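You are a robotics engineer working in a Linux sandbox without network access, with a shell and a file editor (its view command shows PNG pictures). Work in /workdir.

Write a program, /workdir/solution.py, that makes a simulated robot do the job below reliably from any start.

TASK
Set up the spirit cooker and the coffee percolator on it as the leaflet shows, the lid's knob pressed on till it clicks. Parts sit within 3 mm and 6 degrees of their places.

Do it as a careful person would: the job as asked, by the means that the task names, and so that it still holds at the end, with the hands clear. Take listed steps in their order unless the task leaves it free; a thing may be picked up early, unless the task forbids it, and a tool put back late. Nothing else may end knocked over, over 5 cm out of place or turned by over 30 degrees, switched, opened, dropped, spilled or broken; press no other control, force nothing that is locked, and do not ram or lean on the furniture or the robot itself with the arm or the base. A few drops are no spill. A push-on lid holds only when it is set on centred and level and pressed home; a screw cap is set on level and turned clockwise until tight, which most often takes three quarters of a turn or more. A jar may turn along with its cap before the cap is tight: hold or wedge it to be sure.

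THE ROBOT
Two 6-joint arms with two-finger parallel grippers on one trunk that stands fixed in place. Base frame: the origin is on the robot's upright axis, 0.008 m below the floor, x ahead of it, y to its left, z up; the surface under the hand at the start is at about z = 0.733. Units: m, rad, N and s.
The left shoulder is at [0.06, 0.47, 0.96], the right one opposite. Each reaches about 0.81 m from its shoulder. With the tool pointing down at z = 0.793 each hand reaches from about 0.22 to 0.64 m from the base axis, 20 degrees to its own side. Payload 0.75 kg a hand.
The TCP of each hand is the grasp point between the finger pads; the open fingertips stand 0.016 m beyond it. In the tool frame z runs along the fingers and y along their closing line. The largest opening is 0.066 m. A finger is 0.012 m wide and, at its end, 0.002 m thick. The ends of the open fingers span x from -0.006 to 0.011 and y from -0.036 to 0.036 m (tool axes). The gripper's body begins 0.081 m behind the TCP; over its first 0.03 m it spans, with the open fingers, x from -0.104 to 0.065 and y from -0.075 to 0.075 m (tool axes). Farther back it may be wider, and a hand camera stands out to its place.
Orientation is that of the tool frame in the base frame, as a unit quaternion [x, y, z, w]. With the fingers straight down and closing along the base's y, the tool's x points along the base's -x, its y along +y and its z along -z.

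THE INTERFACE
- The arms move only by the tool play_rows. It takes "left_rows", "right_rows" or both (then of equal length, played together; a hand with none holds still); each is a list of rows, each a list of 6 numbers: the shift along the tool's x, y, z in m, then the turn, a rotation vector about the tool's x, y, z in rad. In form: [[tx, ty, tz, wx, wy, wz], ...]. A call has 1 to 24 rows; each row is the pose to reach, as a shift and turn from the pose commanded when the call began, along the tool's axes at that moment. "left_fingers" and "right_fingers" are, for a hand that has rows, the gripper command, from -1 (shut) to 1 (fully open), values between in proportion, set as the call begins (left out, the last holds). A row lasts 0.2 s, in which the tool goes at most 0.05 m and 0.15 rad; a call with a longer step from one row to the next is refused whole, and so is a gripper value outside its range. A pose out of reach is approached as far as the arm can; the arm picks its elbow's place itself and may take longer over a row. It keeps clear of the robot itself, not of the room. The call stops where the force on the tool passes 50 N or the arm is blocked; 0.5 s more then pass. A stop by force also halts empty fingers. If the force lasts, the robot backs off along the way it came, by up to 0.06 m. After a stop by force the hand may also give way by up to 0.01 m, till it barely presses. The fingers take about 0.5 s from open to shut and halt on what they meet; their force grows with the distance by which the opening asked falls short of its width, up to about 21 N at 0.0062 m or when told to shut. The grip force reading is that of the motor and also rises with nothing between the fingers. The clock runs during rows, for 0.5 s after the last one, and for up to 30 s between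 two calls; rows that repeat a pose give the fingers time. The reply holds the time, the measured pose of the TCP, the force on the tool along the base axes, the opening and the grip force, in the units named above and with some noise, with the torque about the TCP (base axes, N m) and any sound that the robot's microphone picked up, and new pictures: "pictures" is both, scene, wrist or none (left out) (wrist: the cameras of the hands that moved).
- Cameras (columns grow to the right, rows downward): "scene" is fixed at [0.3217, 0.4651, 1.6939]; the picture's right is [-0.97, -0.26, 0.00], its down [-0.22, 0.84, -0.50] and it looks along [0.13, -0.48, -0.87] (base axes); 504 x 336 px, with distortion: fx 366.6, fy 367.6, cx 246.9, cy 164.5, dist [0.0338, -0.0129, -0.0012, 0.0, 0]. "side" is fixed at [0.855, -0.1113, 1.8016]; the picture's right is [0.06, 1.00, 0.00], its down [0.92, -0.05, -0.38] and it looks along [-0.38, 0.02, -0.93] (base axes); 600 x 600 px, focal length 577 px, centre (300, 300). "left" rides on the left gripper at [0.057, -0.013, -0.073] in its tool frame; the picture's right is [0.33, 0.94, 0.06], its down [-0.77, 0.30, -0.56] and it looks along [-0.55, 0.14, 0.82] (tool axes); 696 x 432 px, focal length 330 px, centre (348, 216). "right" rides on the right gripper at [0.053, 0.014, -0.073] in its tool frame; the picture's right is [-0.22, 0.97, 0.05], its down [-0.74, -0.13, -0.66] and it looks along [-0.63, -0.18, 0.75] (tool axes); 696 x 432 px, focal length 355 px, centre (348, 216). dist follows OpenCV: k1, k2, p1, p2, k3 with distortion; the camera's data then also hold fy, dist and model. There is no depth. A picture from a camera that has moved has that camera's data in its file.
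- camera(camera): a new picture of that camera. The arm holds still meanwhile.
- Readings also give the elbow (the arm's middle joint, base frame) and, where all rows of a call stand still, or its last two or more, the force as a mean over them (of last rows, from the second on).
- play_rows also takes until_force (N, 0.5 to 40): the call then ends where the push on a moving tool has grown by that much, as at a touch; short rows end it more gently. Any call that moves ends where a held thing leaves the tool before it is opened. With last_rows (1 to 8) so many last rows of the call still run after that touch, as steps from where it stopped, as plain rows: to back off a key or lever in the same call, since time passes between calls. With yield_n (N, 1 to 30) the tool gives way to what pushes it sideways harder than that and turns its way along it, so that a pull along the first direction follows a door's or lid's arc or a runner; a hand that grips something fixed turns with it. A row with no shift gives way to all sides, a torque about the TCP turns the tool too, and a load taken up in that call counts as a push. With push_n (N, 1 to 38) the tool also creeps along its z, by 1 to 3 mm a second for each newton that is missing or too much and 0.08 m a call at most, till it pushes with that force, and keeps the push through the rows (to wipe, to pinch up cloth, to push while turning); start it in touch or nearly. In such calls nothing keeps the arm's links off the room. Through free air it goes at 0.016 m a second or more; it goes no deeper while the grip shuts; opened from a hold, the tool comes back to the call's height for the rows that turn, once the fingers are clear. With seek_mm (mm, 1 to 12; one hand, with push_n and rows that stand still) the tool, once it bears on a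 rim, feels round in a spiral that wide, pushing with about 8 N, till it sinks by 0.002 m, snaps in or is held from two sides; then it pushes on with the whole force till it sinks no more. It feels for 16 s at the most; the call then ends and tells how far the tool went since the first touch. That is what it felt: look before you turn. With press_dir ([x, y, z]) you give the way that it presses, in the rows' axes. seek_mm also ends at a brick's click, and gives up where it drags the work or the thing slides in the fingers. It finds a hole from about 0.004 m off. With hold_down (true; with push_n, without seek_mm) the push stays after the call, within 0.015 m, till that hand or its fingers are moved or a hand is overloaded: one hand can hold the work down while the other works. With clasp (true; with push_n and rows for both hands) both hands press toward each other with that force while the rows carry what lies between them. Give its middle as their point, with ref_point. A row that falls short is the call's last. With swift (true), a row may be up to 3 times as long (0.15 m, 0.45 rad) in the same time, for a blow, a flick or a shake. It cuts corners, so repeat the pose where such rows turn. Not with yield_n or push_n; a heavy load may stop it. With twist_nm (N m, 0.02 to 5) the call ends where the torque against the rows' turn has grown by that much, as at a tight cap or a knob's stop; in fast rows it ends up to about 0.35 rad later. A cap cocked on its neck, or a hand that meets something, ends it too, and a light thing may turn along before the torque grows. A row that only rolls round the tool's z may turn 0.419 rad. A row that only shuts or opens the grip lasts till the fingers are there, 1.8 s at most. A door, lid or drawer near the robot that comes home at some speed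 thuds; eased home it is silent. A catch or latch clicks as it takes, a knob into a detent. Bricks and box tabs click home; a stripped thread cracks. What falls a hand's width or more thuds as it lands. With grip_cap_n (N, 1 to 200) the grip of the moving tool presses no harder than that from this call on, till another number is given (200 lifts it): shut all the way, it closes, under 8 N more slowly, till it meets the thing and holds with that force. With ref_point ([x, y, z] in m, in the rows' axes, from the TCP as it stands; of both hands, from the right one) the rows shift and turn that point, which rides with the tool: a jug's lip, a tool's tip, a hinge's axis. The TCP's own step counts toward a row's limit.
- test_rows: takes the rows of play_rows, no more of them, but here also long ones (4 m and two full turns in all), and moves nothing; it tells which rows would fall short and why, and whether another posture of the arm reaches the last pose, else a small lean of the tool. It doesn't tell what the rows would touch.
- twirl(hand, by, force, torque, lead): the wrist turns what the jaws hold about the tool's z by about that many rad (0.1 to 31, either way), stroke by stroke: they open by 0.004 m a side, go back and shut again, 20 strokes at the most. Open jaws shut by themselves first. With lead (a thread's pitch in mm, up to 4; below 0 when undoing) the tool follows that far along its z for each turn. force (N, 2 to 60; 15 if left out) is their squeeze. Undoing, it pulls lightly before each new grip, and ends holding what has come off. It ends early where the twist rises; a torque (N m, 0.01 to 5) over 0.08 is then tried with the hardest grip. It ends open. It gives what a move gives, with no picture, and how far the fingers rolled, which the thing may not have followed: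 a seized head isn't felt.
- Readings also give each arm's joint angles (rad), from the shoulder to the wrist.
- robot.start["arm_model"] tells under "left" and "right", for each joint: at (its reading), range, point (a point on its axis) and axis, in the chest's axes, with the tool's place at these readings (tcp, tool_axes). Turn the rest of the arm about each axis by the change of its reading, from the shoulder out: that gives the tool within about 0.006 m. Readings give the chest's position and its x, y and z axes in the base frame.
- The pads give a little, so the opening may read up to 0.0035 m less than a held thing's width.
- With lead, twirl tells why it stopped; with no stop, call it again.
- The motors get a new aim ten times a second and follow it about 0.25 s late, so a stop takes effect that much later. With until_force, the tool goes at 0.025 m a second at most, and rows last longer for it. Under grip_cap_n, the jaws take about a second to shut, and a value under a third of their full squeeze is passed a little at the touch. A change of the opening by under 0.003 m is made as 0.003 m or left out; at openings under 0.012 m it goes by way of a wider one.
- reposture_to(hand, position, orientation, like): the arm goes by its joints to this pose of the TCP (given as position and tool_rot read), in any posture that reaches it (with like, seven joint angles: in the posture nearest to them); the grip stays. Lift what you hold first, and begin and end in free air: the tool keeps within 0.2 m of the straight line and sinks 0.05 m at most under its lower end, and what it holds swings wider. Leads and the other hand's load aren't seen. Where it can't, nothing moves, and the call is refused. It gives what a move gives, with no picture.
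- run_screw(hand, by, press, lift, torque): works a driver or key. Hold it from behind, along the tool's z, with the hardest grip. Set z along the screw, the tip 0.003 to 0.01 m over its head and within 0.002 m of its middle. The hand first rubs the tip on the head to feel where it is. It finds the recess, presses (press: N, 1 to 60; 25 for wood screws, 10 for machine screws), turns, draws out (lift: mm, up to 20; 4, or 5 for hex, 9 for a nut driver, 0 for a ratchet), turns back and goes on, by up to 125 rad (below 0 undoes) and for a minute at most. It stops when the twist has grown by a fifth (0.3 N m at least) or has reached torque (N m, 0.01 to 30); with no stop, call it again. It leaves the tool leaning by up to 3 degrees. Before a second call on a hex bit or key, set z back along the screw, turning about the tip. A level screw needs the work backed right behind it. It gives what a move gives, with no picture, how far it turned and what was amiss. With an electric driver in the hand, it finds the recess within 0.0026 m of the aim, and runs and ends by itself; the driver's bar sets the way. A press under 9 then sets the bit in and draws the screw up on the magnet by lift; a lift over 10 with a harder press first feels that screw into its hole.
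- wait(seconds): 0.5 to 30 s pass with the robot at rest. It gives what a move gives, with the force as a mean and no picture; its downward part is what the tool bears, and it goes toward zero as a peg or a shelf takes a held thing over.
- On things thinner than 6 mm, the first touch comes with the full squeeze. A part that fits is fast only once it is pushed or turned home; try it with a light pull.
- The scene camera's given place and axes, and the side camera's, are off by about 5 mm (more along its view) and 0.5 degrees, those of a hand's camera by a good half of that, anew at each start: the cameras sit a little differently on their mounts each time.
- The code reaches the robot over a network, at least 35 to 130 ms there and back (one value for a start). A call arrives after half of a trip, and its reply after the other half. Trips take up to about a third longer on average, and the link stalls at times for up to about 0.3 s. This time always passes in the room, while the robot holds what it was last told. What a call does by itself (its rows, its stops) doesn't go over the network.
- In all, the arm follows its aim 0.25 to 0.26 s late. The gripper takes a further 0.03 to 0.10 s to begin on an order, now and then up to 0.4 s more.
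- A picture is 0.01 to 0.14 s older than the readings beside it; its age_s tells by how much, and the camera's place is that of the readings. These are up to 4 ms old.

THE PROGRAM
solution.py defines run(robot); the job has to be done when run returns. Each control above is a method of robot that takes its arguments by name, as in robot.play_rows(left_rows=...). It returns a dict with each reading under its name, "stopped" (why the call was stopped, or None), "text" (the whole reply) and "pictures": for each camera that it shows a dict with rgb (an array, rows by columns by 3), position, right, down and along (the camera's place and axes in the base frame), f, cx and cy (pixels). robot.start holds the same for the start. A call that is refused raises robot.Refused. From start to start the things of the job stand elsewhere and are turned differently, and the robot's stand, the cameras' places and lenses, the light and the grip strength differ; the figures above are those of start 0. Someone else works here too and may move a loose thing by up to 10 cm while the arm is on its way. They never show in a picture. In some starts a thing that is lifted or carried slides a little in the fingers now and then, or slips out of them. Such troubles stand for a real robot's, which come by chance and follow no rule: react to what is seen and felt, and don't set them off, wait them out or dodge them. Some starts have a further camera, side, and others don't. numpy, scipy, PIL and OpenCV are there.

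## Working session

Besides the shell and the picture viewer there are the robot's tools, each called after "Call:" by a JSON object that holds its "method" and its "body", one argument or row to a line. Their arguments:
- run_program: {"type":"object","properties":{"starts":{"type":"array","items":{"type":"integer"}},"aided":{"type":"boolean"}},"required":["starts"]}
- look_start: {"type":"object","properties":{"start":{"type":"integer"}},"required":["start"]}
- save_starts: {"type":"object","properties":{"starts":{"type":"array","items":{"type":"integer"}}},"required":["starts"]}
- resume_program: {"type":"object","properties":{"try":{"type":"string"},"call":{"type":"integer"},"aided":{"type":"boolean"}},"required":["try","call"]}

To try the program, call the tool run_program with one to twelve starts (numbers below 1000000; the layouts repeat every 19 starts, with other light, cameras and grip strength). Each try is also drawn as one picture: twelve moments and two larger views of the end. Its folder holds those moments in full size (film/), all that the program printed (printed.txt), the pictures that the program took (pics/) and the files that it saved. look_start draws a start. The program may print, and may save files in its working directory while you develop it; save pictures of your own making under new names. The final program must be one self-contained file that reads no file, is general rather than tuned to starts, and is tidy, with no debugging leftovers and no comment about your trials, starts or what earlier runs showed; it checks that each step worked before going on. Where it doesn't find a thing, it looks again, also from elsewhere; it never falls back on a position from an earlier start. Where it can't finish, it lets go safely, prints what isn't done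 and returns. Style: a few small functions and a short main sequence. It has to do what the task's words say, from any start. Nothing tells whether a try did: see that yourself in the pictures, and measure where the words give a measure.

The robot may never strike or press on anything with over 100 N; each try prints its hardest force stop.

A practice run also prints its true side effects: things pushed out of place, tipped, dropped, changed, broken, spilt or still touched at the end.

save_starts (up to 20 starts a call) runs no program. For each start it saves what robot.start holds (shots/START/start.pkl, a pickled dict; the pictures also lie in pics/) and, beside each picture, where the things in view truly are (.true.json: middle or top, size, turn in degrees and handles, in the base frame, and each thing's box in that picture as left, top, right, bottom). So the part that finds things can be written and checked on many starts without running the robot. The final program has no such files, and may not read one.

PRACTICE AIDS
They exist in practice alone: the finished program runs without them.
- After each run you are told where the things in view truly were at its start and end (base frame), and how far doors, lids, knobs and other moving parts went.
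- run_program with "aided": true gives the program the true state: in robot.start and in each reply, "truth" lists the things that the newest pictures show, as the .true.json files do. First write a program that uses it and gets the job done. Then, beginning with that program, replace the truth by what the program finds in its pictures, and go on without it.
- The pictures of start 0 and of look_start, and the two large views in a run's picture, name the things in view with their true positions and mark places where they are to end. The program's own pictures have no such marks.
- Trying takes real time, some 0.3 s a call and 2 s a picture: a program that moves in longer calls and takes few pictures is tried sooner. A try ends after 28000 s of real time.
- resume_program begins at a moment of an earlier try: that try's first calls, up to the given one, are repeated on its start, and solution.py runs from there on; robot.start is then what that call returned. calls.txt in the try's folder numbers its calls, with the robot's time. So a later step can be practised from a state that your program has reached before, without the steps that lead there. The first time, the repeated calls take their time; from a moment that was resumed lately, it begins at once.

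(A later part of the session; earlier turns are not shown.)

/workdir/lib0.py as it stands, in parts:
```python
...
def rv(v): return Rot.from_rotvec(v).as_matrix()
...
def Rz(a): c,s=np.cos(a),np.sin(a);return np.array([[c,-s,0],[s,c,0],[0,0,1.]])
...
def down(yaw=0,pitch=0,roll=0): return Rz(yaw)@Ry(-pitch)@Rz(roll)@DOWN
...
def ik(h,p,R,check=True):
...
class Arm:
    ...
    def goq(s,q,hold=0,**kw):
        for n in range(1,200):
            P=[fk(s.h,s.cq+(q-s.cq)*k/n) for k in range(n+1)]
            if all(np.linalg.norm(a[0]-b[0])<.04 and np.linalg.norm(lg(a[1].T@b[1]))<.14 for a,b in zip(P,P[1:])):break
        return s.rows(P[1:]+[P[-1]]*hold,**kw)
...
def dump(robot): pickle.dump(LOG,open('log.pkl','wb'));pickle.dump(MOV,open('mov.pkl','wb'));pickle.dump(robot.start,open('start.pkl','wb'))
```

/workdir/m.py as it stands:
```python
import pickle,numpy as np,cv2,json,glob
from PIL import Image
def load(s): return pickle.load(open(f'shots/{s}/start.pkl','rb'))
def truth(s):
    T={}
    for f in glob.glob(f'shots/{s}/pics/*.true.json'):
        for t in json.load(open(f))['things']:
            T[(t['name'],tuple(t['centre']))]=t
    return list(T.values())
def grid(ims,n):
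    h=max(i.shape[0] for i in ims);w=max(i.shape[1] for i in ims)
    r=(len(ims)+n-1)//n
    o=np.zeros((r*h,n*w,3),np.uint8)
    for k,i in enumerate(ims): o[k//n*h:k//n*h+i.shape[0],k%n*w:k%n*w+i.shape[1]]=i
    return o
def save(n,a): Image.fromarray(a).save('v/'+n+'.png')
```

```bash
cd /workdir; head -68 runs/003_start7/printed.txt | sed 's/cmd \[[^]]*\]//; s/w 0.0659 None..//' ; python3 -c "import matplotlib" ; python3 -c "
from m import *
L=pickle.load(open('runs/003_start7/log.pkl','rb'))
im=[l['o']['pictures'][l['cam']]['rgb'][::-1,::-1] for l in L]
print([(k,l['tag']) for k,l in enumerate(L)])
"
```

```text
left t 1.4  err [-0.1  0.1  0. ] dq [ 1.  1. -1. -1.  2.  1.] f [-2.7  2.  -2.1] ]
right t 2.7  err [-0.4  0.2  0. ] dq [ 1. -0.  0.  0. -0.  1.] f [-0.5  0.5  0.5] ]
left t 4.7  err [ 1.4 -2.8 -5.6] dq [ -4.  17.   2.  -6. -10.  -2.] f [ 6.  -0.4  1.6] ]
right t 6.8  err [-0.3  2.5  9. ] dq [  2. -11. -12.   5.  12.   3.] f [0.5 0.2 2.2] ]
right t 7.8  err [-0.3  2.5  9. ] dq [  2. -11. -12.   5.  12.   3.] f [0.4 1.1 2.2] ]
right t 8.8  err [2.  0.5 5.5] dq [-2. -6. -8. -1.  5. -2.] f [2.4 1.4 2.2] ]
right t 9.7  err [ 3.4 -0.4  3.4] dq [-6. -3. -6.  2. -1. -5.] f [2.4 1.4 1.4] ]
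right t 10.8  err [3.8 0.6 2.6] dq [-6.  1. -9.  4. -2. -7.] f [1.8 3.  1.5] ]
right t 11.7  err [ 3.8  0.2 -0.9] dq [-5.  7. -6.  1. -6. -4.] f [3.2 3.5 0.5] ]
right t 12.7  err [ 2.9 -0.4 -2.9] dq [-5.  9. -5.  2. -4. -6.] f [ 3.6  2.7 -0.3] ]
right t 13.6  err [ 2.7 -0.3 -4.1] dq [-5. 13. -7.  2.  0. -7.] f [ 2.8  2.8 -0.1] ]
right t 14.7  err [ 2.   1.8 -5.2] dq [ -2.  18. -12.   5.   1.  -5.] f [ 3.5  5.1 -0.8] ]
right t 15.7  err [ 1.1  1.7 -7.4] dq [  1.  21. -10.  -2.   1.   2.] f [ 5.   4.9 -1. ] ]
right t 16.6  err [ 1.4  0.5 -9.5] dq [-3. 25. -9.  3.  2. -6.] f [ 5.5  5.6 -1.7] ]
right t 17.6  err [  1.5   1.4 -11.1] dq [  0.  29. -11.  -3.  -0.  -2.] f [ 5.7  6.4 -0.8] ]
right t 18.5  err [  1.9   0.5 -11.8] dq [-2. 30. -9. -1. -0. -4.] f [ 5.1  4.7 -1.7] ]
right t 19.5  err [  2.1   0.9 -11.9] dq [ -1.  32. -13.  -4.   2.   6.] f [ 5.6  7.3 -1.5] ]
right t 20.4  err [  2.1   0.2 -11.4] dq [ -1.  30. -10.  -5.   2.   5.] f [ 6.7  6.1 -0.5] ]
right t 21.4  err [ -1.6   0.3 -11.2] dq [ 4. 26. -6. -2.  8. 10.] f [ 1.6  2.2 -2.2] ]
right t 22.3  err [ -2.4   0.5 -10.3] dq [ 4. 21. -2.  2.  4.  1.] f [ 3.   4.6 -0.7] ]
right t 23.3  err [ -2.9  -0.5 -10. ] dq [ 1. 19.  2.  8.  5. -3.] f [ 2.   3.  -0.9] ]
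right t 24.2  err [-3.2 -0.5 -8.9] dq [ 3. 14.  6.  2.  1. -0.] f [2.4 3.6 0.2] ]
right t 25.2  err [-3.8 -0.8 -7.5] dq [ 2. 10.  7.  7.  3.  0.] f [-2.5 -2.  -2.3] ]
right t 26.1  err [-4.2  0.  -4.5] dq [5. 5. 4. 4. 7. 4.] f [-3.2 -3.4 -1.9] ]
right t 27.1  err [-3.8 -0.7 -3.3] dq [4. 1. 8. 2. 3. 5.] f [-2.1 -1.3 -0.8] ]
right t 28.2  err [-3.8 -1.8 -1.8] dq [ 1. -2.  7.  7. 10.  1.] f [-3.  -2.7 -0.9] ]
right t 29.1  err [-2.9 -1.3  0.3] dq [ 1. -6.  8.  5.  4.  2.] f [-3.1 -2.1 -0.2] ]
right t 30.1  err [-3.4 -2.2  1.6] dq [  2. -10.   9.   0.   8.   4.] f [-4.8 -5.2 -0.8] ]
right t 31.0  err [-2.9 -0.4  3.1] dq [  1. -14.  12.   7.  -3.  -0.] f [-3.7 -3.7  0.2] ]
right t 32.0  err [-2.8 -0.1  2.9] dq [  2. -10.   6.   7.   3.   2.] f [-5.5 -5.7 -1.5] ]
right t 32.9  err [-3.7  0.4  3.6] dq [  4. -13.   9.   5.   1.   7.] f [-4.  -4.1  0.2] ]
right t 33.9  err [-3.6 -1.   2. ] dq [  1. -10.   9.   8.   5.   4.] f [-6.  -5.9 -1. ] ]
right t 34.9  err [-3.7 -1.3  1.9] dq [ -0. -11.   9.  12.   6.  -8.] f [-5.1 -5.7 -0.8] ]
right t 35.8  err [-3.5 -1.2  1.7] dq [ -0. -10.   9.  11.   5.  -3.] f [-5.7 -5.4  0.1] ]
right t 36.8  err [-2.5 -0.1  2.9] dq [ 0. -7.  1. 11. 10. -2.] f [-6.9 -5.5 -0.1] ]
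right t 37.7  err [-3.6  0.4  2.9] dq [ 3. -9.  3.  8. 10.  4.] f [-6.  -6.1  0.1] ]
right t 38.7  err [-3.9 -0.5  2.9] dq [  2. -12.   8.   9.   7.   3.] f [-5.8 -3.7 -0.2] ]
right t 39.6  err [-4.1 -0.6  2.4] dq [  2. -13.  11.  10.   3.  -5.] f [-5.9 -5.9 -0.7] ]
right t 40.6  err [-3.2 -0.9  3.6] dq [ -0. -12.   6.  12.   9.  -4.] f [-5.4 -4.8 -0.5] ]
right t 41.5  err [-4.3 -0.3  3.1] dq [  2. -12.   7.  13.   9.  -3.] f [-5.1 -5.8 -0.8] ]
right t 42.5  err [-4.7  0.4  2.7] dq [  3. -10.   6.  13.   9.   2.] f [-5.8 -5.3  0.4] ]
right t 43.4  err [-4.6 -0.5  3.4] dq [  2. -14.  10.  10.   7.   5.] f [-5.7 -4.8  0.2] ]
right t 44.4  err [-3.7 -1.   2.4] dq [  1. -12.  10.   9.   5.  -5.] f [-4.7 -5.8 -0.3] ]
right t 45.3  err [-0.4 -2.   2. ] dq [-3. -7.  5.  2.  3. -4.] f [-3.9 -4.5 -0.1] ]
right t 46.3  err [ 0.9 -2.1  1.2] dq [ -7.  -4.   3.   9.   0. -10.] f [-3.6 -3.3 -0.8] ]
right t 47.3  err [ 1.2 -0.3  0.7] dq [-3.  0. -2.  2. -1. -2.] f [-0.3 -0.7 -0.3] ]
right t 48.2  err [ 1.8  0.6 -0.2] dq [-1.  4. -5. -2. -1. -0.] f [ 2.5  1.8 -0.2] ]
right t 49.2  err [ 2.8  1.  -1.1] dq [-3.  8. -8.  3. -3. -2.] f [3.4 3.1 0. ] ]
right t 50.1  err [ 2.1  0.4 -4.5] dq [-4. 12. -5.  5. -5. -3.] f [ 3.8  4.5 -0.7] ]
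right t 51.1  err [ 1.1 -0.1 -5.9] dq [-2. 16. -9.  3.  6. -4.] f [ 3.3  2.5 -0.8] ]
right t 52.0  err [ 1.3 -0.3 -7.7] dq [ -3.  21. -11.   5.   8.  -6.] f [6.  5.8 0.6] ]
right t 53.0  err [ 2.  -0.3 -9.6] dq [ -4.  26. -12.   3.   6.  -6.] f [ 3.4  3.1 -1.1] ]
right t 54.0  err [  2.3  -0.8 -11.8] dq [-6. 28. -8.  5. -1. -9.] f [ 5.9  5.2 -1.1] ]
right t 54.9  err [  2.4  -1.7 -12.7] dq [-5. 27. -3. -1. -4. -7.] f [ 6.8  6.4 -2.4] ]
right t 55.9  err [  1.5  -1.4 -12.4] dq [-5. 24.  1.  2. -8. -8.] f [ 7.2  7.3 -1.6] ]
right t 56.8  err [  1.2  -1.4 -12.7] dq [-5. 26. -2.  4. -3. -3.] f [ 5.1  5.7 -1.7] ]
right t 57.8  err [  1.4  -0.8 -12.6] dq [-3. 25.  1. -0. -9. -2.] f [ 6.7  7.2 -0.9] ]
right t 58.7  err [  2.2  -0.8 -13.4] dq [-5. 29. -3.  2. -7. -6.] f [ 6.3  5.5 -1.5] ]
right t 59.7  err [  1.5  -1.4 -13.5] dq [ -5.  28.  -2.   5.  -3. -10.] f [ 4.   4.9 -2. ] ]
right t 60.6  err [  1.7  -1.3 -13.5] dq [-4. 28. -1.  0. -6. -9.] f [ 6.   6.5 -1.5] ]
right t 61.6  err [  2.3  -0.7 -12.3] dq [-4. 27. -3. -0. -7. -8.] f [ 5.5  6.1 -0.3] ]
right t 62.5  err [  1.9  -0.6 -12.7] dq [-3. 29. -6. -1. -1.  0.] f [ 4.6  5.1 -2.4] ]
right t 66.3  err [  1.9  -0.6 -12.7] dq [-3. 29. -6. -1. -1.  0.] f [ 5.2  5.7 -1.7] ]
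right t 70.0  err [  1.9  -0.6 -12.7] dq [-3. 29. -6. -1. -1.  0.] f [ 6.2  5.3 -1.9] ]
right t 73.8  err [  1.9  -0.6 -12.7] dq [-3. 29. -6. -1. -1.  0.] f [ 5.9  5.1 -2.1] ]
right t 77.6  err [  1.9  -0.6 -12.7] dq [-3. 29. -6. -1. -1.  0.] f [ 5.3  5.2 -1.5] ]
real 49.48849606513977
skip base 0
[(0, 'base'), (1, 'base'), (2, 'pot'), (3, 'pot'), (4, 'pot'), (5, 'pot'), (6, 'pot'), (7, 'pot'), (8, 'basket'), (9, 'basket'), (10, 'basket'), (11, 'basket'), (12, 'basket'), (13, 'lid'), (14, 'lid'), (15, 'lid'), (16, 'lid'), (17, 'lid'), (18, 'stem'), (19, 'stem'), (20, 'stem'), (21, 'stem'), (22, 'stem'), (23, 'stem'), (24, 'fingers'), (25, 'fingers'), (26, 'fingers'), (27, 'fingers'), (28, 'fingers'), (29, 'fingers'), (30, 'base'), (31, 'base'), (32, 'burner'), (33, 'burner'), (34, 'burner'), (35, 'burner'), (36, 'burner'), (37, 'burner'), (38, 'knob'), (39, 'knob'), (40, 'knob'), (41, 'knob'), (42, 'knob'), (43, 'rest'), (44, 'rest'), (45, 'rest'), (46, 'rest'), (47, 'rest'), (48, 'shield'), (49, 'shield'), (50, 'shield'), (51, 'shield'), (52, 'shield'), (53, 'shield'), (54, 'fingers'), (55, 'fingers'), (56, 'fingers'), (57, 'fingers'), (58, 'fingers'), (59, 'fingers')]Traceback (most recent call last):
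  File "<string>", line 1, in <module>
    import matplotlib
ModuleNotFoundError: No module named 'matplotlib'
```

```bash
cd /workdir; python3 -c "
from m import *
np.set_printoptions(suppress=True,linewidth=150)
M=pickle.load(open('runs/003_start7/mov.pkl','rb'))
q0=M[4]['cq']
for m in M[17:45]:
    j=np.array(m['o']['right_joint angles'])[[0,1,3,4,5,6]]
    print(((m['cq']-q0)*1e3).round(0)[:2],((j-q0)*1e3).round(0),((m['q']-q0)*1e3).round(1),m['o']['right_elbow'])
L=pickle.load(open('runs/003_start7/log.pkl','rb'))
im=[l['o']['pictures'][l['cam']]['rgb'][::-1,::-1] for l in L]
save('a',grid([im[k][60:,100:620] for k in [0,1,31,2,3,6,8,9,11,13,15,16,18,19,22,38]],4))
"
```

```text
[ 50. -50.] [ 48. -19.  40.  44.  52.  54.] [ 48.8 -20.2  39.5  45.   52.   54.7] [0.171, -0.3409, 1.214]
[ 46. -46.] [ 48. -19.  40.  44.  56.  54.] [ 49.5 -20.2  39.8  44.   54.4  55.9] [0.171, -0.3409, 1.214]
[ 42. -42.] [ 45. -19.  40.  44.  49.  42.] [ 45.8 -20.7  40.4  43.5  46.3  43.4] [0.171, -0.342, 1.2142]
[ 38. -38.] [ 40. -19.  40.  44.  45.  35.] [ 39.  -19.4  39.6  46.3  43.2  35.3] [0.1719, -0.342, 1.2141]
[ 34. -34.] [ 36. -19.  40.  38.  35.  31.] [ 37.3 -20.2  39.7  36.2  35.3  33.9] [0.1719, -0.343, 1.2141]
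[ 30. -30.] [ 33. -19.  37.  38.  35.  30.] [ 32.1 -19.9  37.   37.3  33.3  30.1] [0.1729, -0.3431, 1.2141]
[ 26. -26.] [ 31. -19.  28.  31.  35.  30.] [ 31.  -20.7  30.4  30.1  32.7  29.7] [0.1729, -0.3431, 1.2141]
[ 22. -22.] [ 26. -19.  28.  24.  30.  26.] [ 26.1 -21.2  30.1  23.8  25.4  27.1] [0.1738, -0.344, 1.214]
[ 18. -18.] [ 19. -19.  25.  24.  30.  19.] [ 18.9 -20.3  25.2  25.   27.6  19.3] [0.175, -0.3448, 1.2141]
[ 14. -14.] [ 15. -19.  19.  18.  21.  17.] [ 15.1 -20.4  22.1  18.6  18.3  15.9] [0.175, -0.3448, 1.2141]
[ 10. -10.] [ 12. -19.  18.  11.  19.  12.] [ 12.  -20.3  19.4  10.3  18.2  14.1] [0.175, -0.3448, 1.2141]
[ 6. -6.] [  7. -18.  14.  13.   7.   7.] [  7.3 -19.5  17.5  13.    3.1   5.8] [0.176, -0.346, 1.2141]
[ 2. -2.] [  3. -12.   7.   8.   7.   5.] [  3.8 -12.2   8.3   8.8   4.9   4.2] [0.1779, -0.3451, 1.2129]
[-2.  2.] [  1. -11.   7.   3.  -0.   3.] [  2.2 -11.2   7.1   2.7  -1.3   4.9] [0.1779, -0.3451, 1.2129]
[-6.  6.] [-6. -5.  4.  3. -0. -4.] [-4.7 -4.5  3.   2.  -0.6 -1.6] [0.18, -0.345, 1.212]
[-10.  10.] [-11.  -2.  -0.   1.  -3. -16.] [-10.1  -0.6  -0.7   1.5  -3.7 -17.7] [0.181, -0.3448, 1.211]
[-14.  14.] [-14.   3.  -5.  -4.  -7. -18.] [-14.    3.8  -4.8  -2.9  -8.8 -17.5] [0.1828, -0.3441, 1.2103]
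[-18.  18.] [-18.  10. -17. -10.  -7. -19.] [-17.9  10.8 -17.4  -6.8  -7.7 -19.6] [0.184, -0.3429, 1.2093]
[-22.  22.] [-20.  14. -19. -15. -12. -19.] [-18.9  13.4 -19.3 -14.2 -12.3 -17.6] [0.1851, -0.3429, 1.209]
[-26.  26.] [-23.  16. -19. -18. -17. -21.] [-23.9  14.2 -18.  -17.4 -19.  -22.8] [0.186, -0.343, 1.2081]
[-30.  30.] [-28.  19. -21. -18. -23. -35.] [-28.4  17.5 -18.7 -19.6 -26.7 -34.9] [0.187, -0.343, 1.2081]
[-34.  34.] [-35.  23. -28. -22. -24. -40.] [-34.4  22.  -28.1 -21.7 -24.9 -38.2] [0.1891, -0.344, 1.207]
[-38.  38.] [-35.  26. -31. -27. -28. -40.] [-36.4  26.  -30.7 -24.9 -29.4 -41.1] [0.189, -0.3429, 1.2061]
[-42.  42.] [-39.  31. -36. -31. -31. -40.] [-39.1  31.6 -35.9 -28.7 -32.7 -39.8] [0.1909, -0.3429, 1.2051]
[-46.  46.] [-44.  33. -36. -36. -37. -42.] [-43.6  31.8 -35.6 -35.7 -39.3 -41.4] [0.1909, -0.3429, 1.2051]
[-50.  50.] [-49.  38. -40. -41. -44. -56.] [-49.1  38.1 -39.9 -41.3 -44.9 -54.8] [0.1929, -0.3431, 1.2041]
[-46.  46.] [-49.  38. -40. -43. -44. -51.] [-48.7  38.7 -41.1 -44.2 -43.1 -50.4] [0.1929, -0.3431, 1.2041]
[-42.  42.] [-49.  38. -42. -34. -38. -51.] [-48.7  37.7 -39.  -32.8 -42.  -51.6] [0.1929, -0.3431, 1.2041]
```

View /workdir/v/a.png

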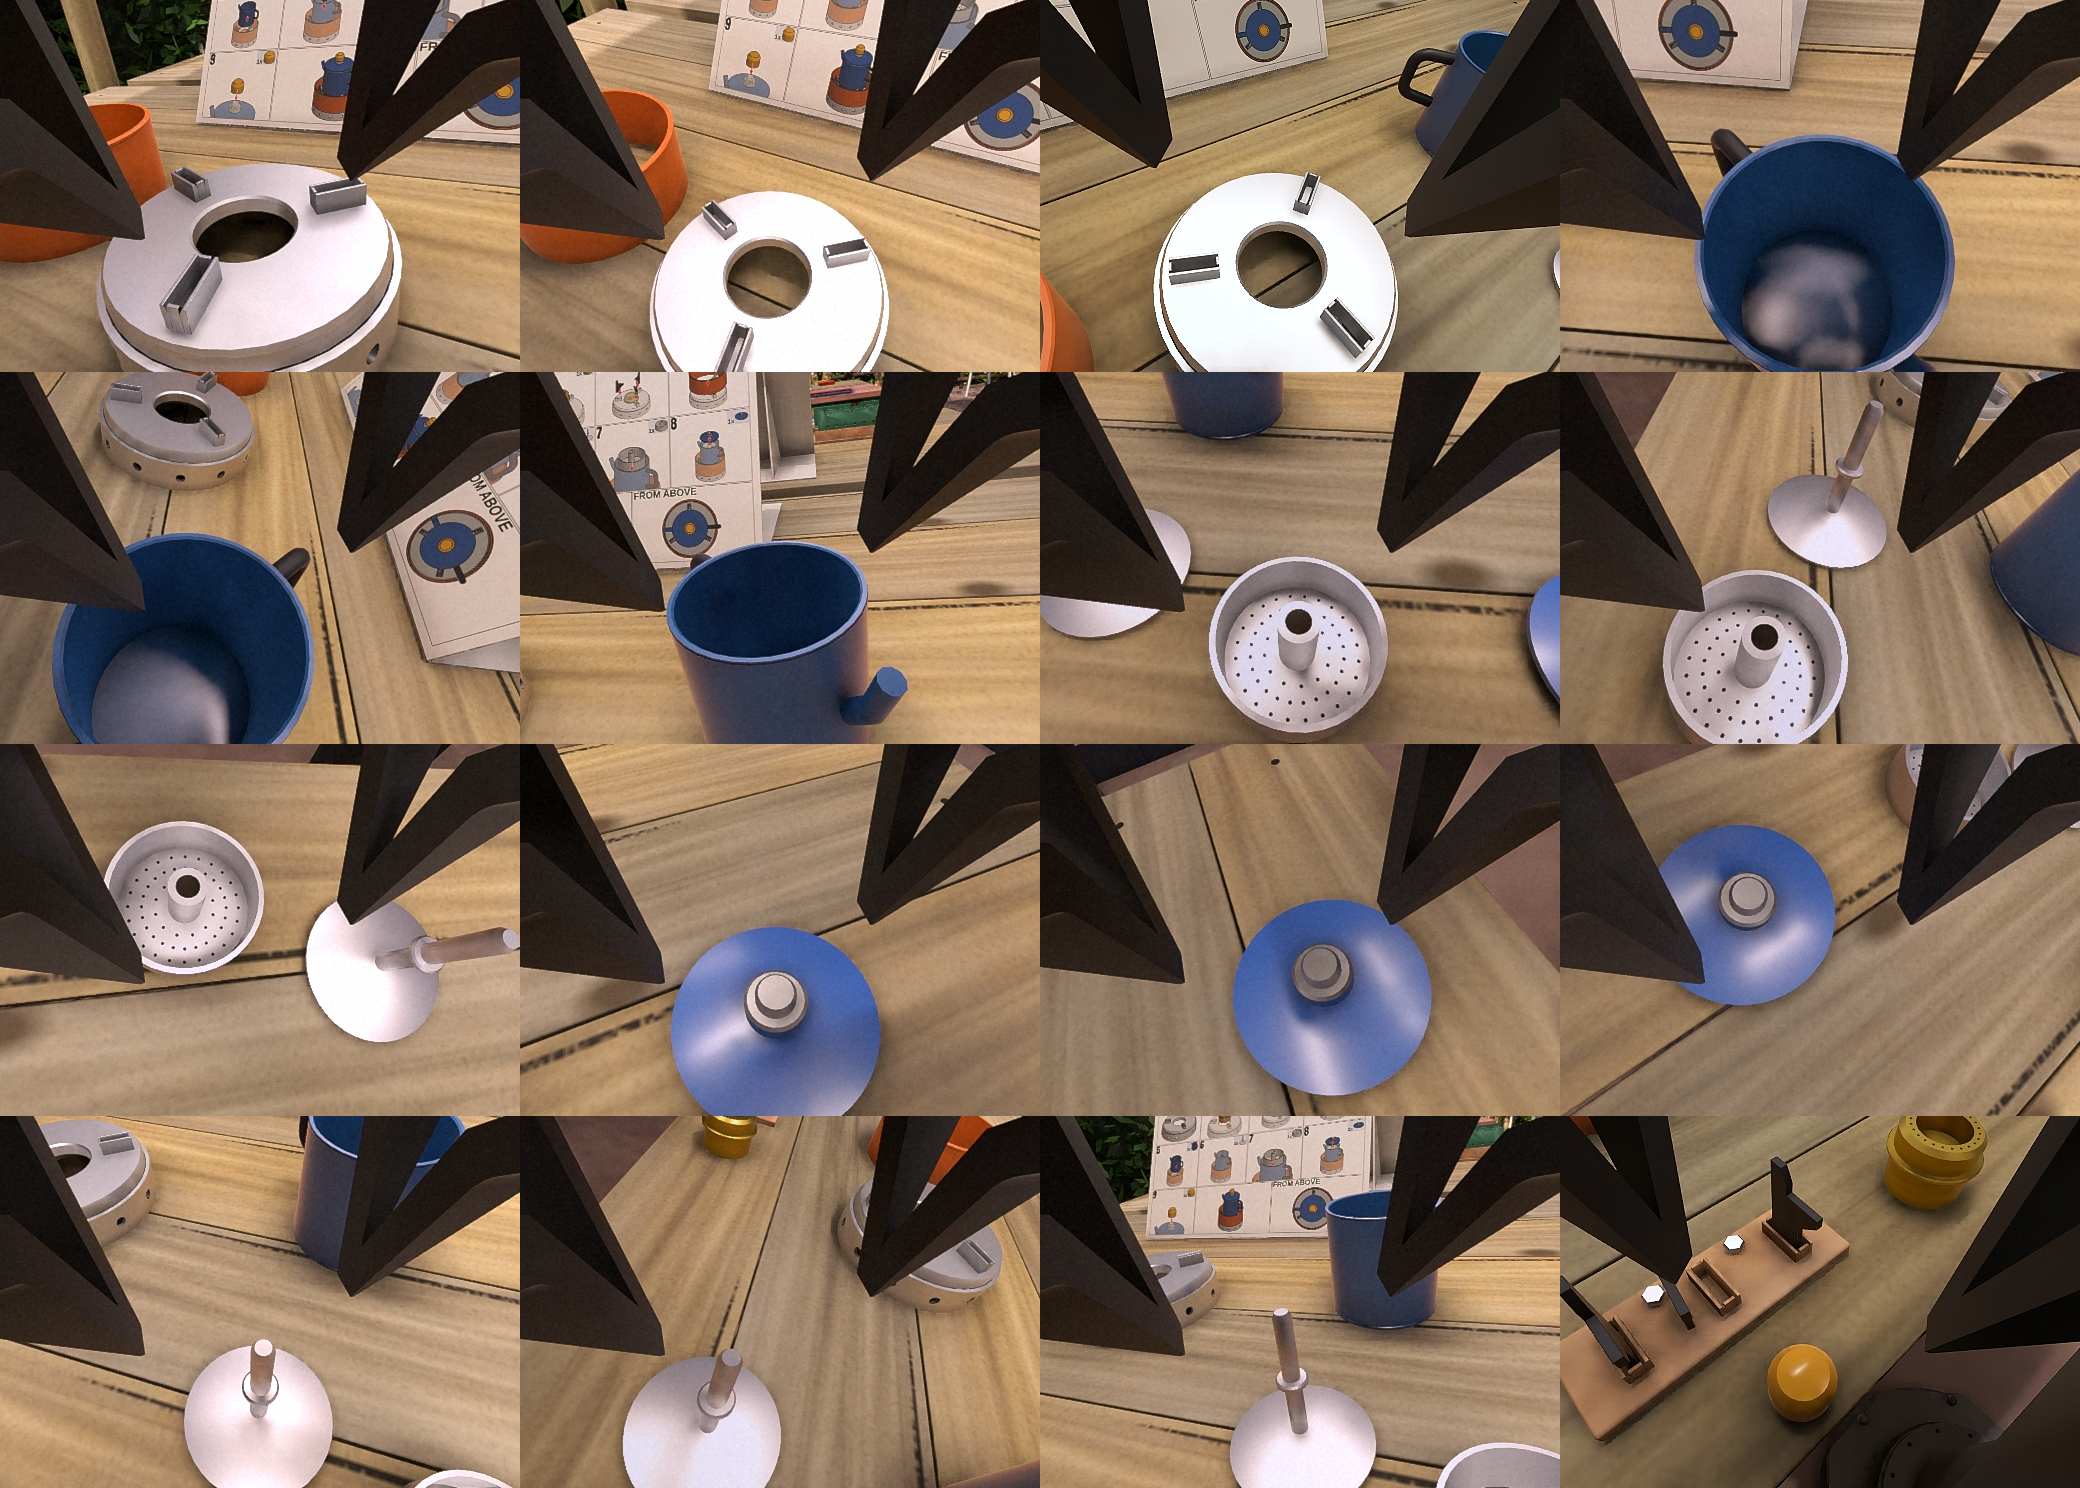

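```bash
cd /workdir
cat lib0.py > solution.py; cat >> solution.py <<'E'
def run(robot):
    try: main(robot)
    finally: dump(robot)
def main(robot):
    L,R=Arm(robot,'left'),Arm(robot,'right')
    R.goq(ik('right',np.array([.5,-.47,.92]),down(0,0)),hold=2)
    def seq(name,row,n):
        print(name)
        for k in range(n):
            o=robot.play_rows(right_rows=[row,row])
            print(k,(np.array(o['right_position'])*1e3).round(1),o['right_tool_rot'],(np.array(o['right_joint angles'])*1e3)[[0,1,3,4,5,6]])
    robot.play_rows(right_rows=[[0,.01,0,0,0,.05]])
    seq('zero',[0]*6,6)
    seq('rz',[0,0,0,0,0,.002],20)
    seq('y',[0,.0002,0,0,0,0],20)
    robot.play_rows(right_rows=[[0,.01,0.03,0,0,.0]])
    seq('z',[0,.001,.001,0,0,0],20)
    print(robot.test_rows(right_rows=[[-.3,0,0,0,0,0]])['text'])
E
```

```text
(no output)
```

Call:
{"method": "run_program", "body": {
  "starts": [7]
}}

```text
start 7: the program ran to its end; ended at 68 s after 70 calls; force stops 0; side effects: none; picture: runs/004_start7/film.png
truly, at the start (base frame, m): spirit cooker base middle [0.51, 0.015, 0.746], turned 103.0 degrees; brass spirit burner middle [0.294, 0.07, 0.742], turned 7.0 degrees; pot rest middle [0.285, 0.269, 0.753], turned 6.0 degrees; pot rest middle [0.288, 0.241, 0.753], turned -4.0 degrees; pot rest middle [0.294, 0.175, 0.753], turned 6.0 degrees; orange wind shield middle [0.524, 0.2, 0.753], turned 85.0 degrees; blue percolator pot middle [0.566, -0.225, 0.769], turned 50.0 degrees; percolator stem middle [0.393, -0.211, 0.765], turned 39.0 degrees; percolator basket middle [0.363, -0.321, 0.74], turned 166.0 degrees; percolator lid middle [0.383, -0.477, 0.738], turned 141.0 degrees; amber lid knob middle [0.234, 0.215, 0.732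], turned -124.0 degrees
truly, at the end (base frame, m): spirit cooker base middle [0.51, 0.015, 0.746], turned 103.0 degrees; brass spirit burner middle [0.294, 0.07, 0.742], turned 7.0 degrees; pot rest middle [0.285, 0.269, 0.753], turned 6.0 degrees; pot rest middle [0.288, 0.241, 0.753], turned -4.0 degrees; pot rest middle [0.294, 0.175, 0.753], turned 6.0 degrees; orange wind shield middle [0.524, 0.2, 0.753], turned 85.0 degrees; blue percolator pot middle [0.566, -0.225, 0.769], turned 50.0 degrees; percolator stem middle [0.393, -0.211, 0.765], turned 39.0 degrees; percolator basket middle [0.363, -0.321, 0.74], turned 166.0 degrees; percolator lid middle [0.383, -0.477, 0.738], turned 141.0 degrees; amber lid knob middle [0.234, 0.215, 0.732], turned -124.0 degrees
19. 1222.   99.]
15 [ 500.2 -456.7  920.1] [0.042, 0.999, 0.009, 0.001] [  23.  346. 1573.   19. 1222.   99.]
16 [ 500.2 -456.7  920.1] [0.042, 0.999, 0.009, 0.001] [  23.  346. 1573.   19. 1222.   99.]
17 [ 500.2 -456.7  920.1] [0.042, 0.999, 0.009, 0.001] [  23.  346. 1573.   19. 1222.   99.]
18 [ 500.2 -456.7  920.1] [0.042, 0.999, 0.009, 0.001] [  23.  346. 1573.   19. 1222.   99.]
19 [ 500.2 -455.5  920.4] [0.042, 0.999, 0.009, 0.001] [  24.  346. 1573.   19. 1222.  101.]
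z
0 [ 502.9 -444.7  894.3] [0.042, 0.999, 0.009, 0.005] [  49.  384. 1606.   19. 1141.  126.]
1 [ 502.9 -444.   893.4] [0.042, 0.999, 0.009, 0.005] [  51.  386. 1606.   19. 1140.  126.]
2 [ 503.  -442.2  891.5] [0.042, 0.999, 0.009, 0.003] [  54.  389. 1606.   19. 1138.  129.]
3 [ 503.3 -441.4  890.9] [0.042, 0.999, 0.009, 0.004] [  56.  389. 1607.   19. 1134.  131.]
4 [ 503.5 -440.9  890.3] [0.042, 0.999, 0.009, 0.005] [  58.  391. 1609.   19. 1131.  133.]
5 [ 503.2 -440.   888.3] [0.042, 0.999, 0.009, 0.004] [  59.  394. 1611.   19. 1127.  134.]
6 [ 503.1 -439.   887.7] [0.042, 0.999, 0.009, 0.005] [  61.  394. 1613.   19. 1124.  136.]
7 [ 503.4 -437.7  886.3] [0.042, 0.999, 0.009, 0.005] [  65.  398. 1613.   19. 1121.  138.]
8 [ 503.6 -436.9  885. ] [0.042, 0.999, 0.009, 0.005] [  66.  400. 1613.   19. 1119.  141.]
9 [ 503.9 -435.8  883.8] [0.042, 0.999, 0.009, 0.005] [  70.  403. 1613.   19. 1115.  143.]
10 [ 503.5 -434.1  882.9] [0.042, 0.999, 0.009, 0.005] [  73.  403. 1616.   19. 1112.  147.]
11 [ 503.4 -433.6  882.7] [0.042, 0.999, 0.009, 0.004] [  75.  403. 1616.   19. 1112.  148.]
12 [ 503.9 -432.3  881.3] [0.042, 0.999, 0.009, 0.005] [  77.  407. 1616.   19. 1108.  152.]
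13 [ 503.5 -431.3  880.1] [0.042, 0.999, 0.009, 0.005] [  80.  407. 1618.   19. 1105.  155.]
14 [ 503.4 -428.9  879. ] [0.042, 0.999, 0.009, 0.004] [  86.  410. 1620.   19. 1103.  159.]
15 [ 503.2 -428.1  879. ] [0.042, 0.999, 0.009, 0.005] [  86.  410. 1620.   19. 1101.  161.]
16 [ 503.9 -427.4  877. ] [0.042, 0.999, 0.009, 0.005] [  87.  414. 1620.   19. 1096.  162.]
17 [ 503.8 -426.5  876.5] [0.042, 0.999, 0.009, 0.005] [  89.  415. 1620.   19. 1096.  164.]
18 [ 503.7 -426.6  874.8] [0.042, 0.999, 0.009, 0.003] [  91.  419. 1620.   19. 1094.  164.]
19 [ 503.2 -425.8  873.3] [0.042, 0.999, 0.009, 0.002] [  93.  422. 1620.   19. 1094.  166.]
right hand would fall short: row 1 (row 1: joint 2 at its end (1 is at the shoulder); short by 0.147 m and 0.0 rad; no clear posture reaches the last pose from here)
```

```bash
cd /workdir; head -50 runs/004_start7/printed.txt
```

```text
right t 3.6 cmd [ 0.5  -0.47  0.92] err [2.2 1.7 4.8] dq [ -2.  -3. -12.  15.   7.  -9.] f [1.7 1.6 2.8] w 0.0659 None []
zero
0 [ 502.1 -460.8  923.6] [0.025, 1.0, 0.01, 0.005] [  12.  344. 1564.   19. 1225.   56.]
1 [ 502.1 -460.8  923.6] [0.025, 1.0, 0.01, 0.005] [  12.  344. 1564.   19. 1225.   56.]
2 [ 502.1 -460.8  923.6] [0.025, 1.0, 0.01, 0.005] [  12.  344. 1564.   19. 1225.   56.]
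3 [ 502.1 -460.8  923.6] [0.025, 1.0, 0.01, 0.005] [  12.  344. 1564.   19. 1225.   56.]
4 [ 502.  -460.8  923.6] [0.025, 1.0, 0.01, 0.005] [  12.  344. 1564.   19. 1225.   56.]
5 [ 502.  -460.8  923.6] [0.025, 1.0, 0.01, 0.005] [  12.  344. 1564.   19. 1225.   56.]
rz
0 [ 502.  -460.8  923.6] [0.025, 1.0, 0.01, 0.005] [  12.  344. 1564.   19. 1225.   56.]
1 [ 502.  -460.8  923.6] [0.025, 1.0, 0.01, 0.005] [  12.  344. 1564.   19. 1225.   56.]
2 [ 501.7 -460.   923.2] [0.025, 1.0, 0.01, 0.005] [  14.  344. 1566.   19. 1225.   59.]
3 [ 501.1 -458.8  922.3] [0.03, 0.999, 0.009, 0.002] [  17.  346. 1566.   19. 1227.   72.]
4 [ 501.1 -458.7  922.3] [0.03, 0.999, 0.009, 0.002] [  17.  346. 1566.   19. 1227.   72.]
5 [ 500.5 -458.8  921.6] [0.031, 0.999, 0.009, 0.0] [  17.  346. 1567.   19. 1227.   72.]
6 [ 500.5 -458.8  921.5] [0.031, 0.999, 0.009, 0.0] [  17.  346. 1567.   19. 1227.   72.]
7 [ 500.6 -458.8  920.8] [0.034, 0.999, 0.009, 0.001] [  17.  346. 1571.   19. 1223.   79.]
8 [ 500.6 -458.8  920.8] [0.034, 0.999, 0.009, 0.001] [  17.  346. 1571.   19. 1223.   79.]
9 [ 500.6 -458.8  920.8] [0.034, 0.999, 0.009, 0.001] [  17.  346. 1571.   19. 1223.   79.]
10 [ 500.6 -458.8  920.8] [0.034, 0.999, 0.009, 0.001] [  17.  346. 1571.   19. 1223.   79.]
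11 [ 500.6 -458.8  920.8] [0.034, 0.999, 0.009, 0.001] [  17.  346. 1571.   19. 1223.   79.]
12 [ 500.6 -458.8  920.8] [0.037, 0.999, 0.009, 0.001] [  17.  346. 1571.   19. 1223.   86.]
13 [ 500.5 -458.8  920.6] [0.037, 0.999, 0.009, 0.001] [  17.  346. 1571.   19. 1223.   86.]
14 [ 500.5 -458.8  920.5] [0.037, 0.999, 0.009, 0.001] [  17.  346. 1571.   19. 1223.   86.]
15 [ 500.5 -458.8  920.5] [0.037, 0.999, 0.009, 0.001] [  17.  346. 1571.   19. 1223.   86.]
16 [ 500.5 -458.8  920.5] [0.041, 0.999, 0.009, 0.001] [  17.  346. 1571.   19. 1223.   93.]
17 [ 500.5 -458.8  920.6] [0.041, 0.999, 0.009, 0.001] [  17.  346. 1571.   19. 1223.   93.]
18 [ 500.5 -458.8  920.4] [0.041, 0.999, 0.009, 0.001] [  17.  346. 1571.   19. 1222.   93.]
19 [ 500.5 -458.8  920.4] [0.041, 0.999, 0.009, 0.001] [  17.  346. 1571.   19. 1222.   93.]
y
0 [ 500.5 -458.8  920.4] [0.041, 0.999, 0.009, 0.001] [  17.  346. 1571.   19. 1222.   93.]
1 [ 500.5 -458.8  920.4] [0.041, 0.999, 0.009, 0.001] [  17.  346. 1571.   19. 1222.   93.]
2 [ 500.4 -458.8  920.4] [0.041, 0.999, 0.009, 0.001] [  17.  346. 1573.   19. 1222.   93.]
3 [ 500.4 -458.8  920.4] [0.041, 0.999, 0.009, 0.001] [  17.  346. 1573.   19. 1222.   93.]
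4 [ 500.4 -458.8  920.4] [0.041, 0.999, 0.009, 0.001] [  17.  346. 1573.   19. 1222.   93.]
5 [ 500.4 -458.8  920.4] [0.042, 0.999, 0.009, 0.001] [  17.  346. 1573.   19. 1222.   94.]
6 [ 500.4 -458.8  920.4] [0.042, 0.999, 0.009, 0.001] [  17.  346. 1573.   19. 1222.   94.]
7 [ 500.  -458.   920.2] [0.043, 0.999, 0.009, 0.001] [  19.  346. 1573.   19. 1222.   96.]
8 [ 500.  -458.   920.2] [0.043, 0.999, 0.009, 0.001] [  19.  346. 1573.   19. 1222.   96.]
9 [ 500.  -458.   920.2] [0.043, 0.999, 0.009, 0.001] [  19.  346. 1573.   19. 1222.   96.]
10 [ 500.  -458.   920.2] [0.043, 0.999, 0.009, 0.001] [  19.  346. 1573.   19. 1222.   96.]
11 [ 500.  -458.   920.2] [0.043, 0.999, 0.009, 0.001] [  19.  346. 1573.   19. 1222.   96.]
12 [ 500.3 -457.4  920.3] [0.042, 0.999, 0.009, 0.001] [  21.  346. 1573.   19. 1222.   98.]
13 [ 500.3 -457.4  920.3] [0.042, 0.999, 0.009, 0.001] [  21.  346. 1573.   19. 1222.   98.]
14 [ 500.2 -456.7  920.1] [0.042, 0.999, 0.009, 0.001] [  23.  346. 1573.   19. 1222.   99.]
15 [ 500.2 -456.7  920.1] [0.042, 0.999, 0.009, 0.001] [  23.  346. 1573.   19. 1222.   99.]
16 [ 500.2 -456.7  920.1] [0.042, 0.999, 0.009, 0.001] [  23.  346. 1573.   19. 1222.   99.]
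17 [ 500.2 -456.7  920.1] [0.042, 0.999, 0.009, 0.001] [  23.  346. 1573.   19. 1222.   99.]
18 [ 500.2 -456.7  920.1] [0.042, 0.999, 0.009, 0.001] [  23.  346. 1573.   19. 1222.   99.]
19 [ 500.2 -455.5  920.4] [0.042, 0.999, 0.009, 0.001] [  24.  346. 1573.   19. 1222.  101.]
```

```bash
cd /workdir
cat > vis0.py <<'E'
import numpy as np, cv2
from scipy.spatial import cKDTree
from lib0 import rv,lg,Rz,Ry,Rot
def pose(R=np.eye(3),p=(0,0,0)):
    T=np.eye(4);T[:3,:3]=R;T[:3,3]=p;return T
inv=np.linalg.inv
def app(T,P): return P@T[:3,:3].T+T[:3,3]
def unit(v): return v/(np.linalg.norm(v,axis=-1,keepdims=True)+1e-12)
def tw(x): return pose(rv(x[3:]),x[:3])
class Shape:
    """profile (r,z,sharp) counter-clockwise in r-z; lofts: (A,B) polygons; lines: polylines. mm"""
    def __init__(s,profile=(),lofts=(),lines=(),gap=2.,counts=None):
        s.prof=np.array(profile,float).reshape(-1,3)*[1e-3,1e-3,1]
        P,D,tri=[np.zeros((0,3))],[np.zeros((0,3))],[]
        s.counts=[]
        def cnt(l):
            n=max(1,int(round(l*1e3/gap))) if counts is None else counts[len(s.counts)]
            s.counts.append(n);return (np.arange(n)+.5)/n
        for r,z,sharp in s.prof:
            if sharp:
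                a=cnt(max(.03,min(2*np.pi*r,.25)))*2*np.pi
                P.append(np.c_[r*np.cos(a),r*np.sin(a),z+0*a]);D.append(np.c_[-np.sin(a),np.cos(a),0*a])
        seg=[]
        for A,B,show in lofts:
            A,B=np.array(A)*1e-3,np.array(B)*1e-3
            for a,b,c,d in zip(A,np.roll(A,1,0),B,np.roll(B,1,0)):
                tri+=[(a,b,c),(b,c,d),(a,b,A.mean(0)),(c,d,B.mean(0))]
                if show:seg+=[(a,b),(c,d),(a,c)]
        for l in lines:
            l=np.array(l)*1e-3;seg+=list(zip(l,l[1:]))
        for a,b in seg:
            t=cnt(np.linalg.norm(b-a))[:,None];P.append(a+t*(b-a));D.append(unit(b-a)+0*t)
        s.P,s.D,s.tri=np.vstack(P),np.vstack(D),np.array(tri).reshape(-1,3,3)
        W=[np.zeros((0,4))]
        for a,b in zip(s.prof[:,:2],s.prof[1:,:2]):
            t=cnt(np.linalg.norm(b-a))[:,None]
            W.append(np.c_[a+t*(b-a),unit(b-a)+0*t])
        s.W=np.vstack(W)
    def edges(s,e,keep=False):
        r,z,dr,dz=np.tile(s.W,(2,1)).T
        c=(r+(e[2]-z)*dr/np.maximum(dz,1e-6))/np.hypot(e[0],e[1])
        a=np.arctan2(e[1],e[0])+np.arccos(np.clip(c,-1,1))*np.repeat([1,-1],len(s.W))
        ok=np.r_[np.ones(len(s.P),bool),(abs(c)<1)&(dz>.05)]
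        P=np.r_[s.P,np.c_[r*np.cos(a),r*np.sin(a),z]];D=np.r_[s.D,np.c_[dr*np.cos(a),dr*np.sin(a),dz]]
        return (P,D,ok) if keep else (P[ok],D[ok])
    def hides(s,e,P):
        d=P-e;far=1-7e-4/np.linalg.norm(d,axis=1)[:,None];out=np.zeros(len(P),bool)
        with np.errstate(all='ignore'):
            if len(s.prof):
                r,z=s.prof[:-1,:2].T;dr,dz=np.diff(s.prof[:,:2],axis=0).T;dz=np.where(abs(dz)<1e-5,1e-5,dz)
                k=dr/dz;r0=r+k*(e[2]-z);r1=k*d[:,2:]
                A=(d[:,:2]**2).sum(1)[:,None]-r1**2;B=(d[:,:2]@e[:2])[:,None]-r0*r1;C=e[:2]@e[:2]-r0**2
                q=np.sqrt(B*B-A*C)
                for t in((-B-q)/A,(-B+q)/A):
                    u=(e[2]+t*d[:,2:]-z)/dz
                    out|=((t>0)&(t<far)&(u>=0)&(u<=1)).any(1)
            if len(s.tri):
                M=np.linalg.inv(s.tri-e+1e-9*np.eye(3));w=[d@M[:,:,k].T for k in range(3)]
                out|=((w[0]>=0)&(w[1]>=0)&(w[2]>=0)&(sum(w)*far>1)).any(1)
        return out
class View:
    def __init__(s,p):
        s.rgb=p['rgb'];s.f=p['f'];s.c=np.array([p['cx'],p['cy']])-.5
        u,_,v=np.linalg.svd(np.c_[p['right'],p['down'],p['along']]);s.T=pose(u@v,p['position'])
        g=cv2.GaussianBlur(np.sqrt(s.rgb.astype(np.float32)+10),(0,0),.8)
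        gx,gy=cv2.Scharr(g,-1,1,0)/32,cv2.Scharr(g,-1,0,1)/32
        a,b,c=(gx*gx).sum(2),(gx*gy).sum(2),(gy*gy).sum(2)
        m=np.sqrt((a+c+np.hypot(a-c,2*b))/2);th=np.arctan2(2*b,a-c)/2
        Y,X=np.indices(m.shape,np.float32);nx,ny=np.cos(th),np.sin(th)
        m1,m2=[cv2.remap(m,X+k*nx,Y+k*ny,cv2.INTER_LINEAR,borderMode=cv2.BORDER_REPLICATE) for k in(-1,1)]
        k=(m>m1)&(m>=m2)&(m>.12)
        o=(m2-m1)[k]/(2*(2*m-m1-m2)[k])
        s.E=np.c_[X[k]+o*nx[k],Y[k]+o*ny[k]];s.th=th[k];s.m=m[k]
        s.trees={}
    def px(s,P): return P[...,:2]/np.maximum(P[...,2:],1e-3)*s.f+s.c
    def near(s,u,n,rad,thr=.12):
        lam=rad*1.3
        if (lam,thr) not in s.trees:
            k=np.flatnonzero(s.m>thr);s.trees[lam,thr]=cKDTree(np.c_[s.E,lam*np.cos(2*s.th),lam*np.sin(2*s.th)][k]),k
        t,k=s.trees[lam,thr];a=2*np.arctan2(n[:,1],n[:,0])
        d,i=t.query(np.c_[u,lam*np.cos(a),lam*np.sin(a)])
        return k[i],d<rad
    def proj(s,T,P,D):
        C=app(T,P);u=s.px(C);t=unit(s.px(C+1e-4*D@T[:3,:3].T)-u)
        return u,np.c_[-t[:,1],t[:,0]],C
    def inside(s,u): return (u>2).all(1)&(u<np.array(s.rgb.shape[1::-1])-3).all(1)
def draw(v,U,z=1,box=None,cols=[(0,255,0),(255,0,0)]):
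    x0,y0,x1,y1=box or (0,0,v.rgb.shape[1],v.rgb.shape[0])
    im=cv2.resize(v.rgb[y0:y1,x0:x1],None,fx=z,fy=z,interpolation=cv2.INTER_CUBIC)
    for u,c in zip(U,cols):
        for p in ((u-[x0,y0]+.5)*z-.5):
            if abs(p).max()<5000:
                a=tuple(np.round(p).astype(int).tolist());cv2.circle(im,a,1 if z>1.5 else 0,c,-1)
    return im[::-1,::-1]
E
cat > shp.py <<'E'
from vis0 import *
PAR=dict(
 base=dict(R=72.5,z1=29,R1=71.5,z2=30,r2=69,z3=37,r3=67,zd=40,rh=27,rh2=26,zh=38.5,zh2=35,s0=38,s1=62,sw=5,sh=50,i0=40,i1=60,iw=3),
 burner=dict(r0=24.5,z1=22,R=29,z2=24,r1=24.5,z3=38,r2=22,H=42,ri=16,zi=28),
 shield=dict(R=73,H=66,ri=70),
 pot=dict(R0=46.5,R=46,H=97,ri=43),
 stem=dict(R=41.5,z1=2,z2=14,r=4,zc=48,rc=7,zc2=51,H=88,rt=3,zt=86),
 basket=dict(R=36.7,h=28,ri=34.5,zf=2,rt=8,H=38.5,rb=5),
 lid=dict(R=47.4,z1=8,z2=10,z3=19,rc=11,z4=27,rs=7,H=35.7,rt=6,zt=34),
 knob=dict(r0=12,R=14.5,z1=8,z2=16,rt=10,H=23),
 rest=dict(x0=-.5,x1=15.5,H=50,xh=10,xk=7.5,zk=44,za=33,xa=-15.5,zb=29,zc=22,t=2,xk2=7.5))
def rect(x0,x1,w,z): return np.array([[x0,-w,z],[x1,-w,z],[x1,w,z],[x0,w,z]],float)
def build(n,par,counts=None):
    class p:pass
    p=type('p',(),par);lofts=[];lines=[];prof=[]
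    if n=='base':
        prof=[(p.R,0,1),(p.R,p.z1,1),(p.R1,p.z2,0),(p.r2,p.z2,1),(p.r2,p.z3,0),(p.r3,p.zd,1),(p.rh,p.zd,1),(p.rh2,p.zh,0),(p.rh2,p.zh2,1)]
        for k in range(3):
            R=Rz(k*2*np.pi/3+np.pi/2).T
            lofts.append((rect(p.s0,p.s1,p.sw,p.zd)@R,rect(p.s0,p.s1,p.sw,p.sh)@R,1));lines.append(rect(p.i0,p.i1,p.iw,p.sh)[[0,1,2,3,0]]@R)
    if n=='burner':prof=[(0,0,0),(p.r0,0,1),(p.r0,p.z1,0),(p.R,p.z1,1),(p.R,p.z2,1),(p.r1,p.z2,1),(p.r1,p.z3,1),(p.r2,p.H,1),(p.ri,p.H,1),(p.ri,p.zi,1),(0,p.zi,0)]
    if n=='shield':prof=[(p.R,0,1),(p.R,p.H,1),(p.ri,p.H,1),(p.ri,0,1)]
    if n=='pot':prof=[(0,0,0),(p.R0,0,1),(p.R,3,0),(p.R,p.H,1),(p.ri,p.H,1),(p.ri,3,0),(0,3,0)]
    if n=='stem':prof=[(0,0,0),(p.R,0,0),(p.R,p.z1,1),(p.r,p.z2,0),(p.r,p.zc,0),(p.rc,p.zc,1),(p.rc,p.zc2,1),(p.r,p.zc2,0),(p.r,p.zt,0),(p.rt,p.H,1),(0,p.H,0)]
    if n=='basket':prof=[(0,0,0),(p.R,0,1),(p.R,p.h,1),(p.ri,p.h,1),(p.ri,p.zf,1),(p.rt,p.zf,0),(p.rt,p.H,1),(p.rb,p.H,1),(p.rb,0,0)]
    if n=='lid':prof=[(42,0,0),(42,p.z1,0),(p.R,p.z1,0),(p.R,p.z2,1),(p.rc,p.z3,1),(p.rc,p.z4,1),(p.rs,p.z4,1),(p.rs,p.zt,0),(p.rt,p.H,1),(0,p.H,0)]
    if n=='knob':prof=[(0,0,0),(p.r0,0,1),(p.R,p.z1,1),(p.R,p.z2,1),(p.rt,p.H,1),(0,p.H,0)]
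    if n=='rest':
        o=np.array([(p.x0,0),(p.x1,0),(p.x1,p.H),(p.xh,p.H),(p.xk,p.zk),(p.xk2,p.za),(p.xa,p.za),(p.xa,p.zb),(p.x0,p.zc)])
        lofts=[(np.insert(o,1,-p.t,1),np.insert(o,1,p.t,1),1)]
    return Shape(prof,lofts,lines,counts=counts)
E
cat > t1.py <<'E'
from m import *
from shp import *
L=pickle.load(open('runs/003_start7/log.pkl','rb'))
S={n:build(n,PAR[n]) for n in PAR};sc=.148/.145
O=[(t['name'].split()[-1],pose(Rz(np.radians(t['yaw']))*sc,t['centre'][:2]+[.720])) for t in truth(7)]
ims=[]
for k in [0,1,3,9,11,15,19,31,38,33,43,48]:
    l=L[k];v=View(l['o']['pictures'][l['cam']]);U=[]
    for n,T in O:
        Tc=inv(v.T)@T;e=inv(Tc)[:3,3];P,D=S[n].edges(e);ok=~S[n].hides(e,P)
        u,_,C=v.proj(Tc,P[ok],D[ok]);U.append(u[C[:,2]>.02])
    ims.append(draw(v,[np.vstack(U)]))
save('a',grid(ims,3))
E
python3 t1.py
```

```text
(no output)
```

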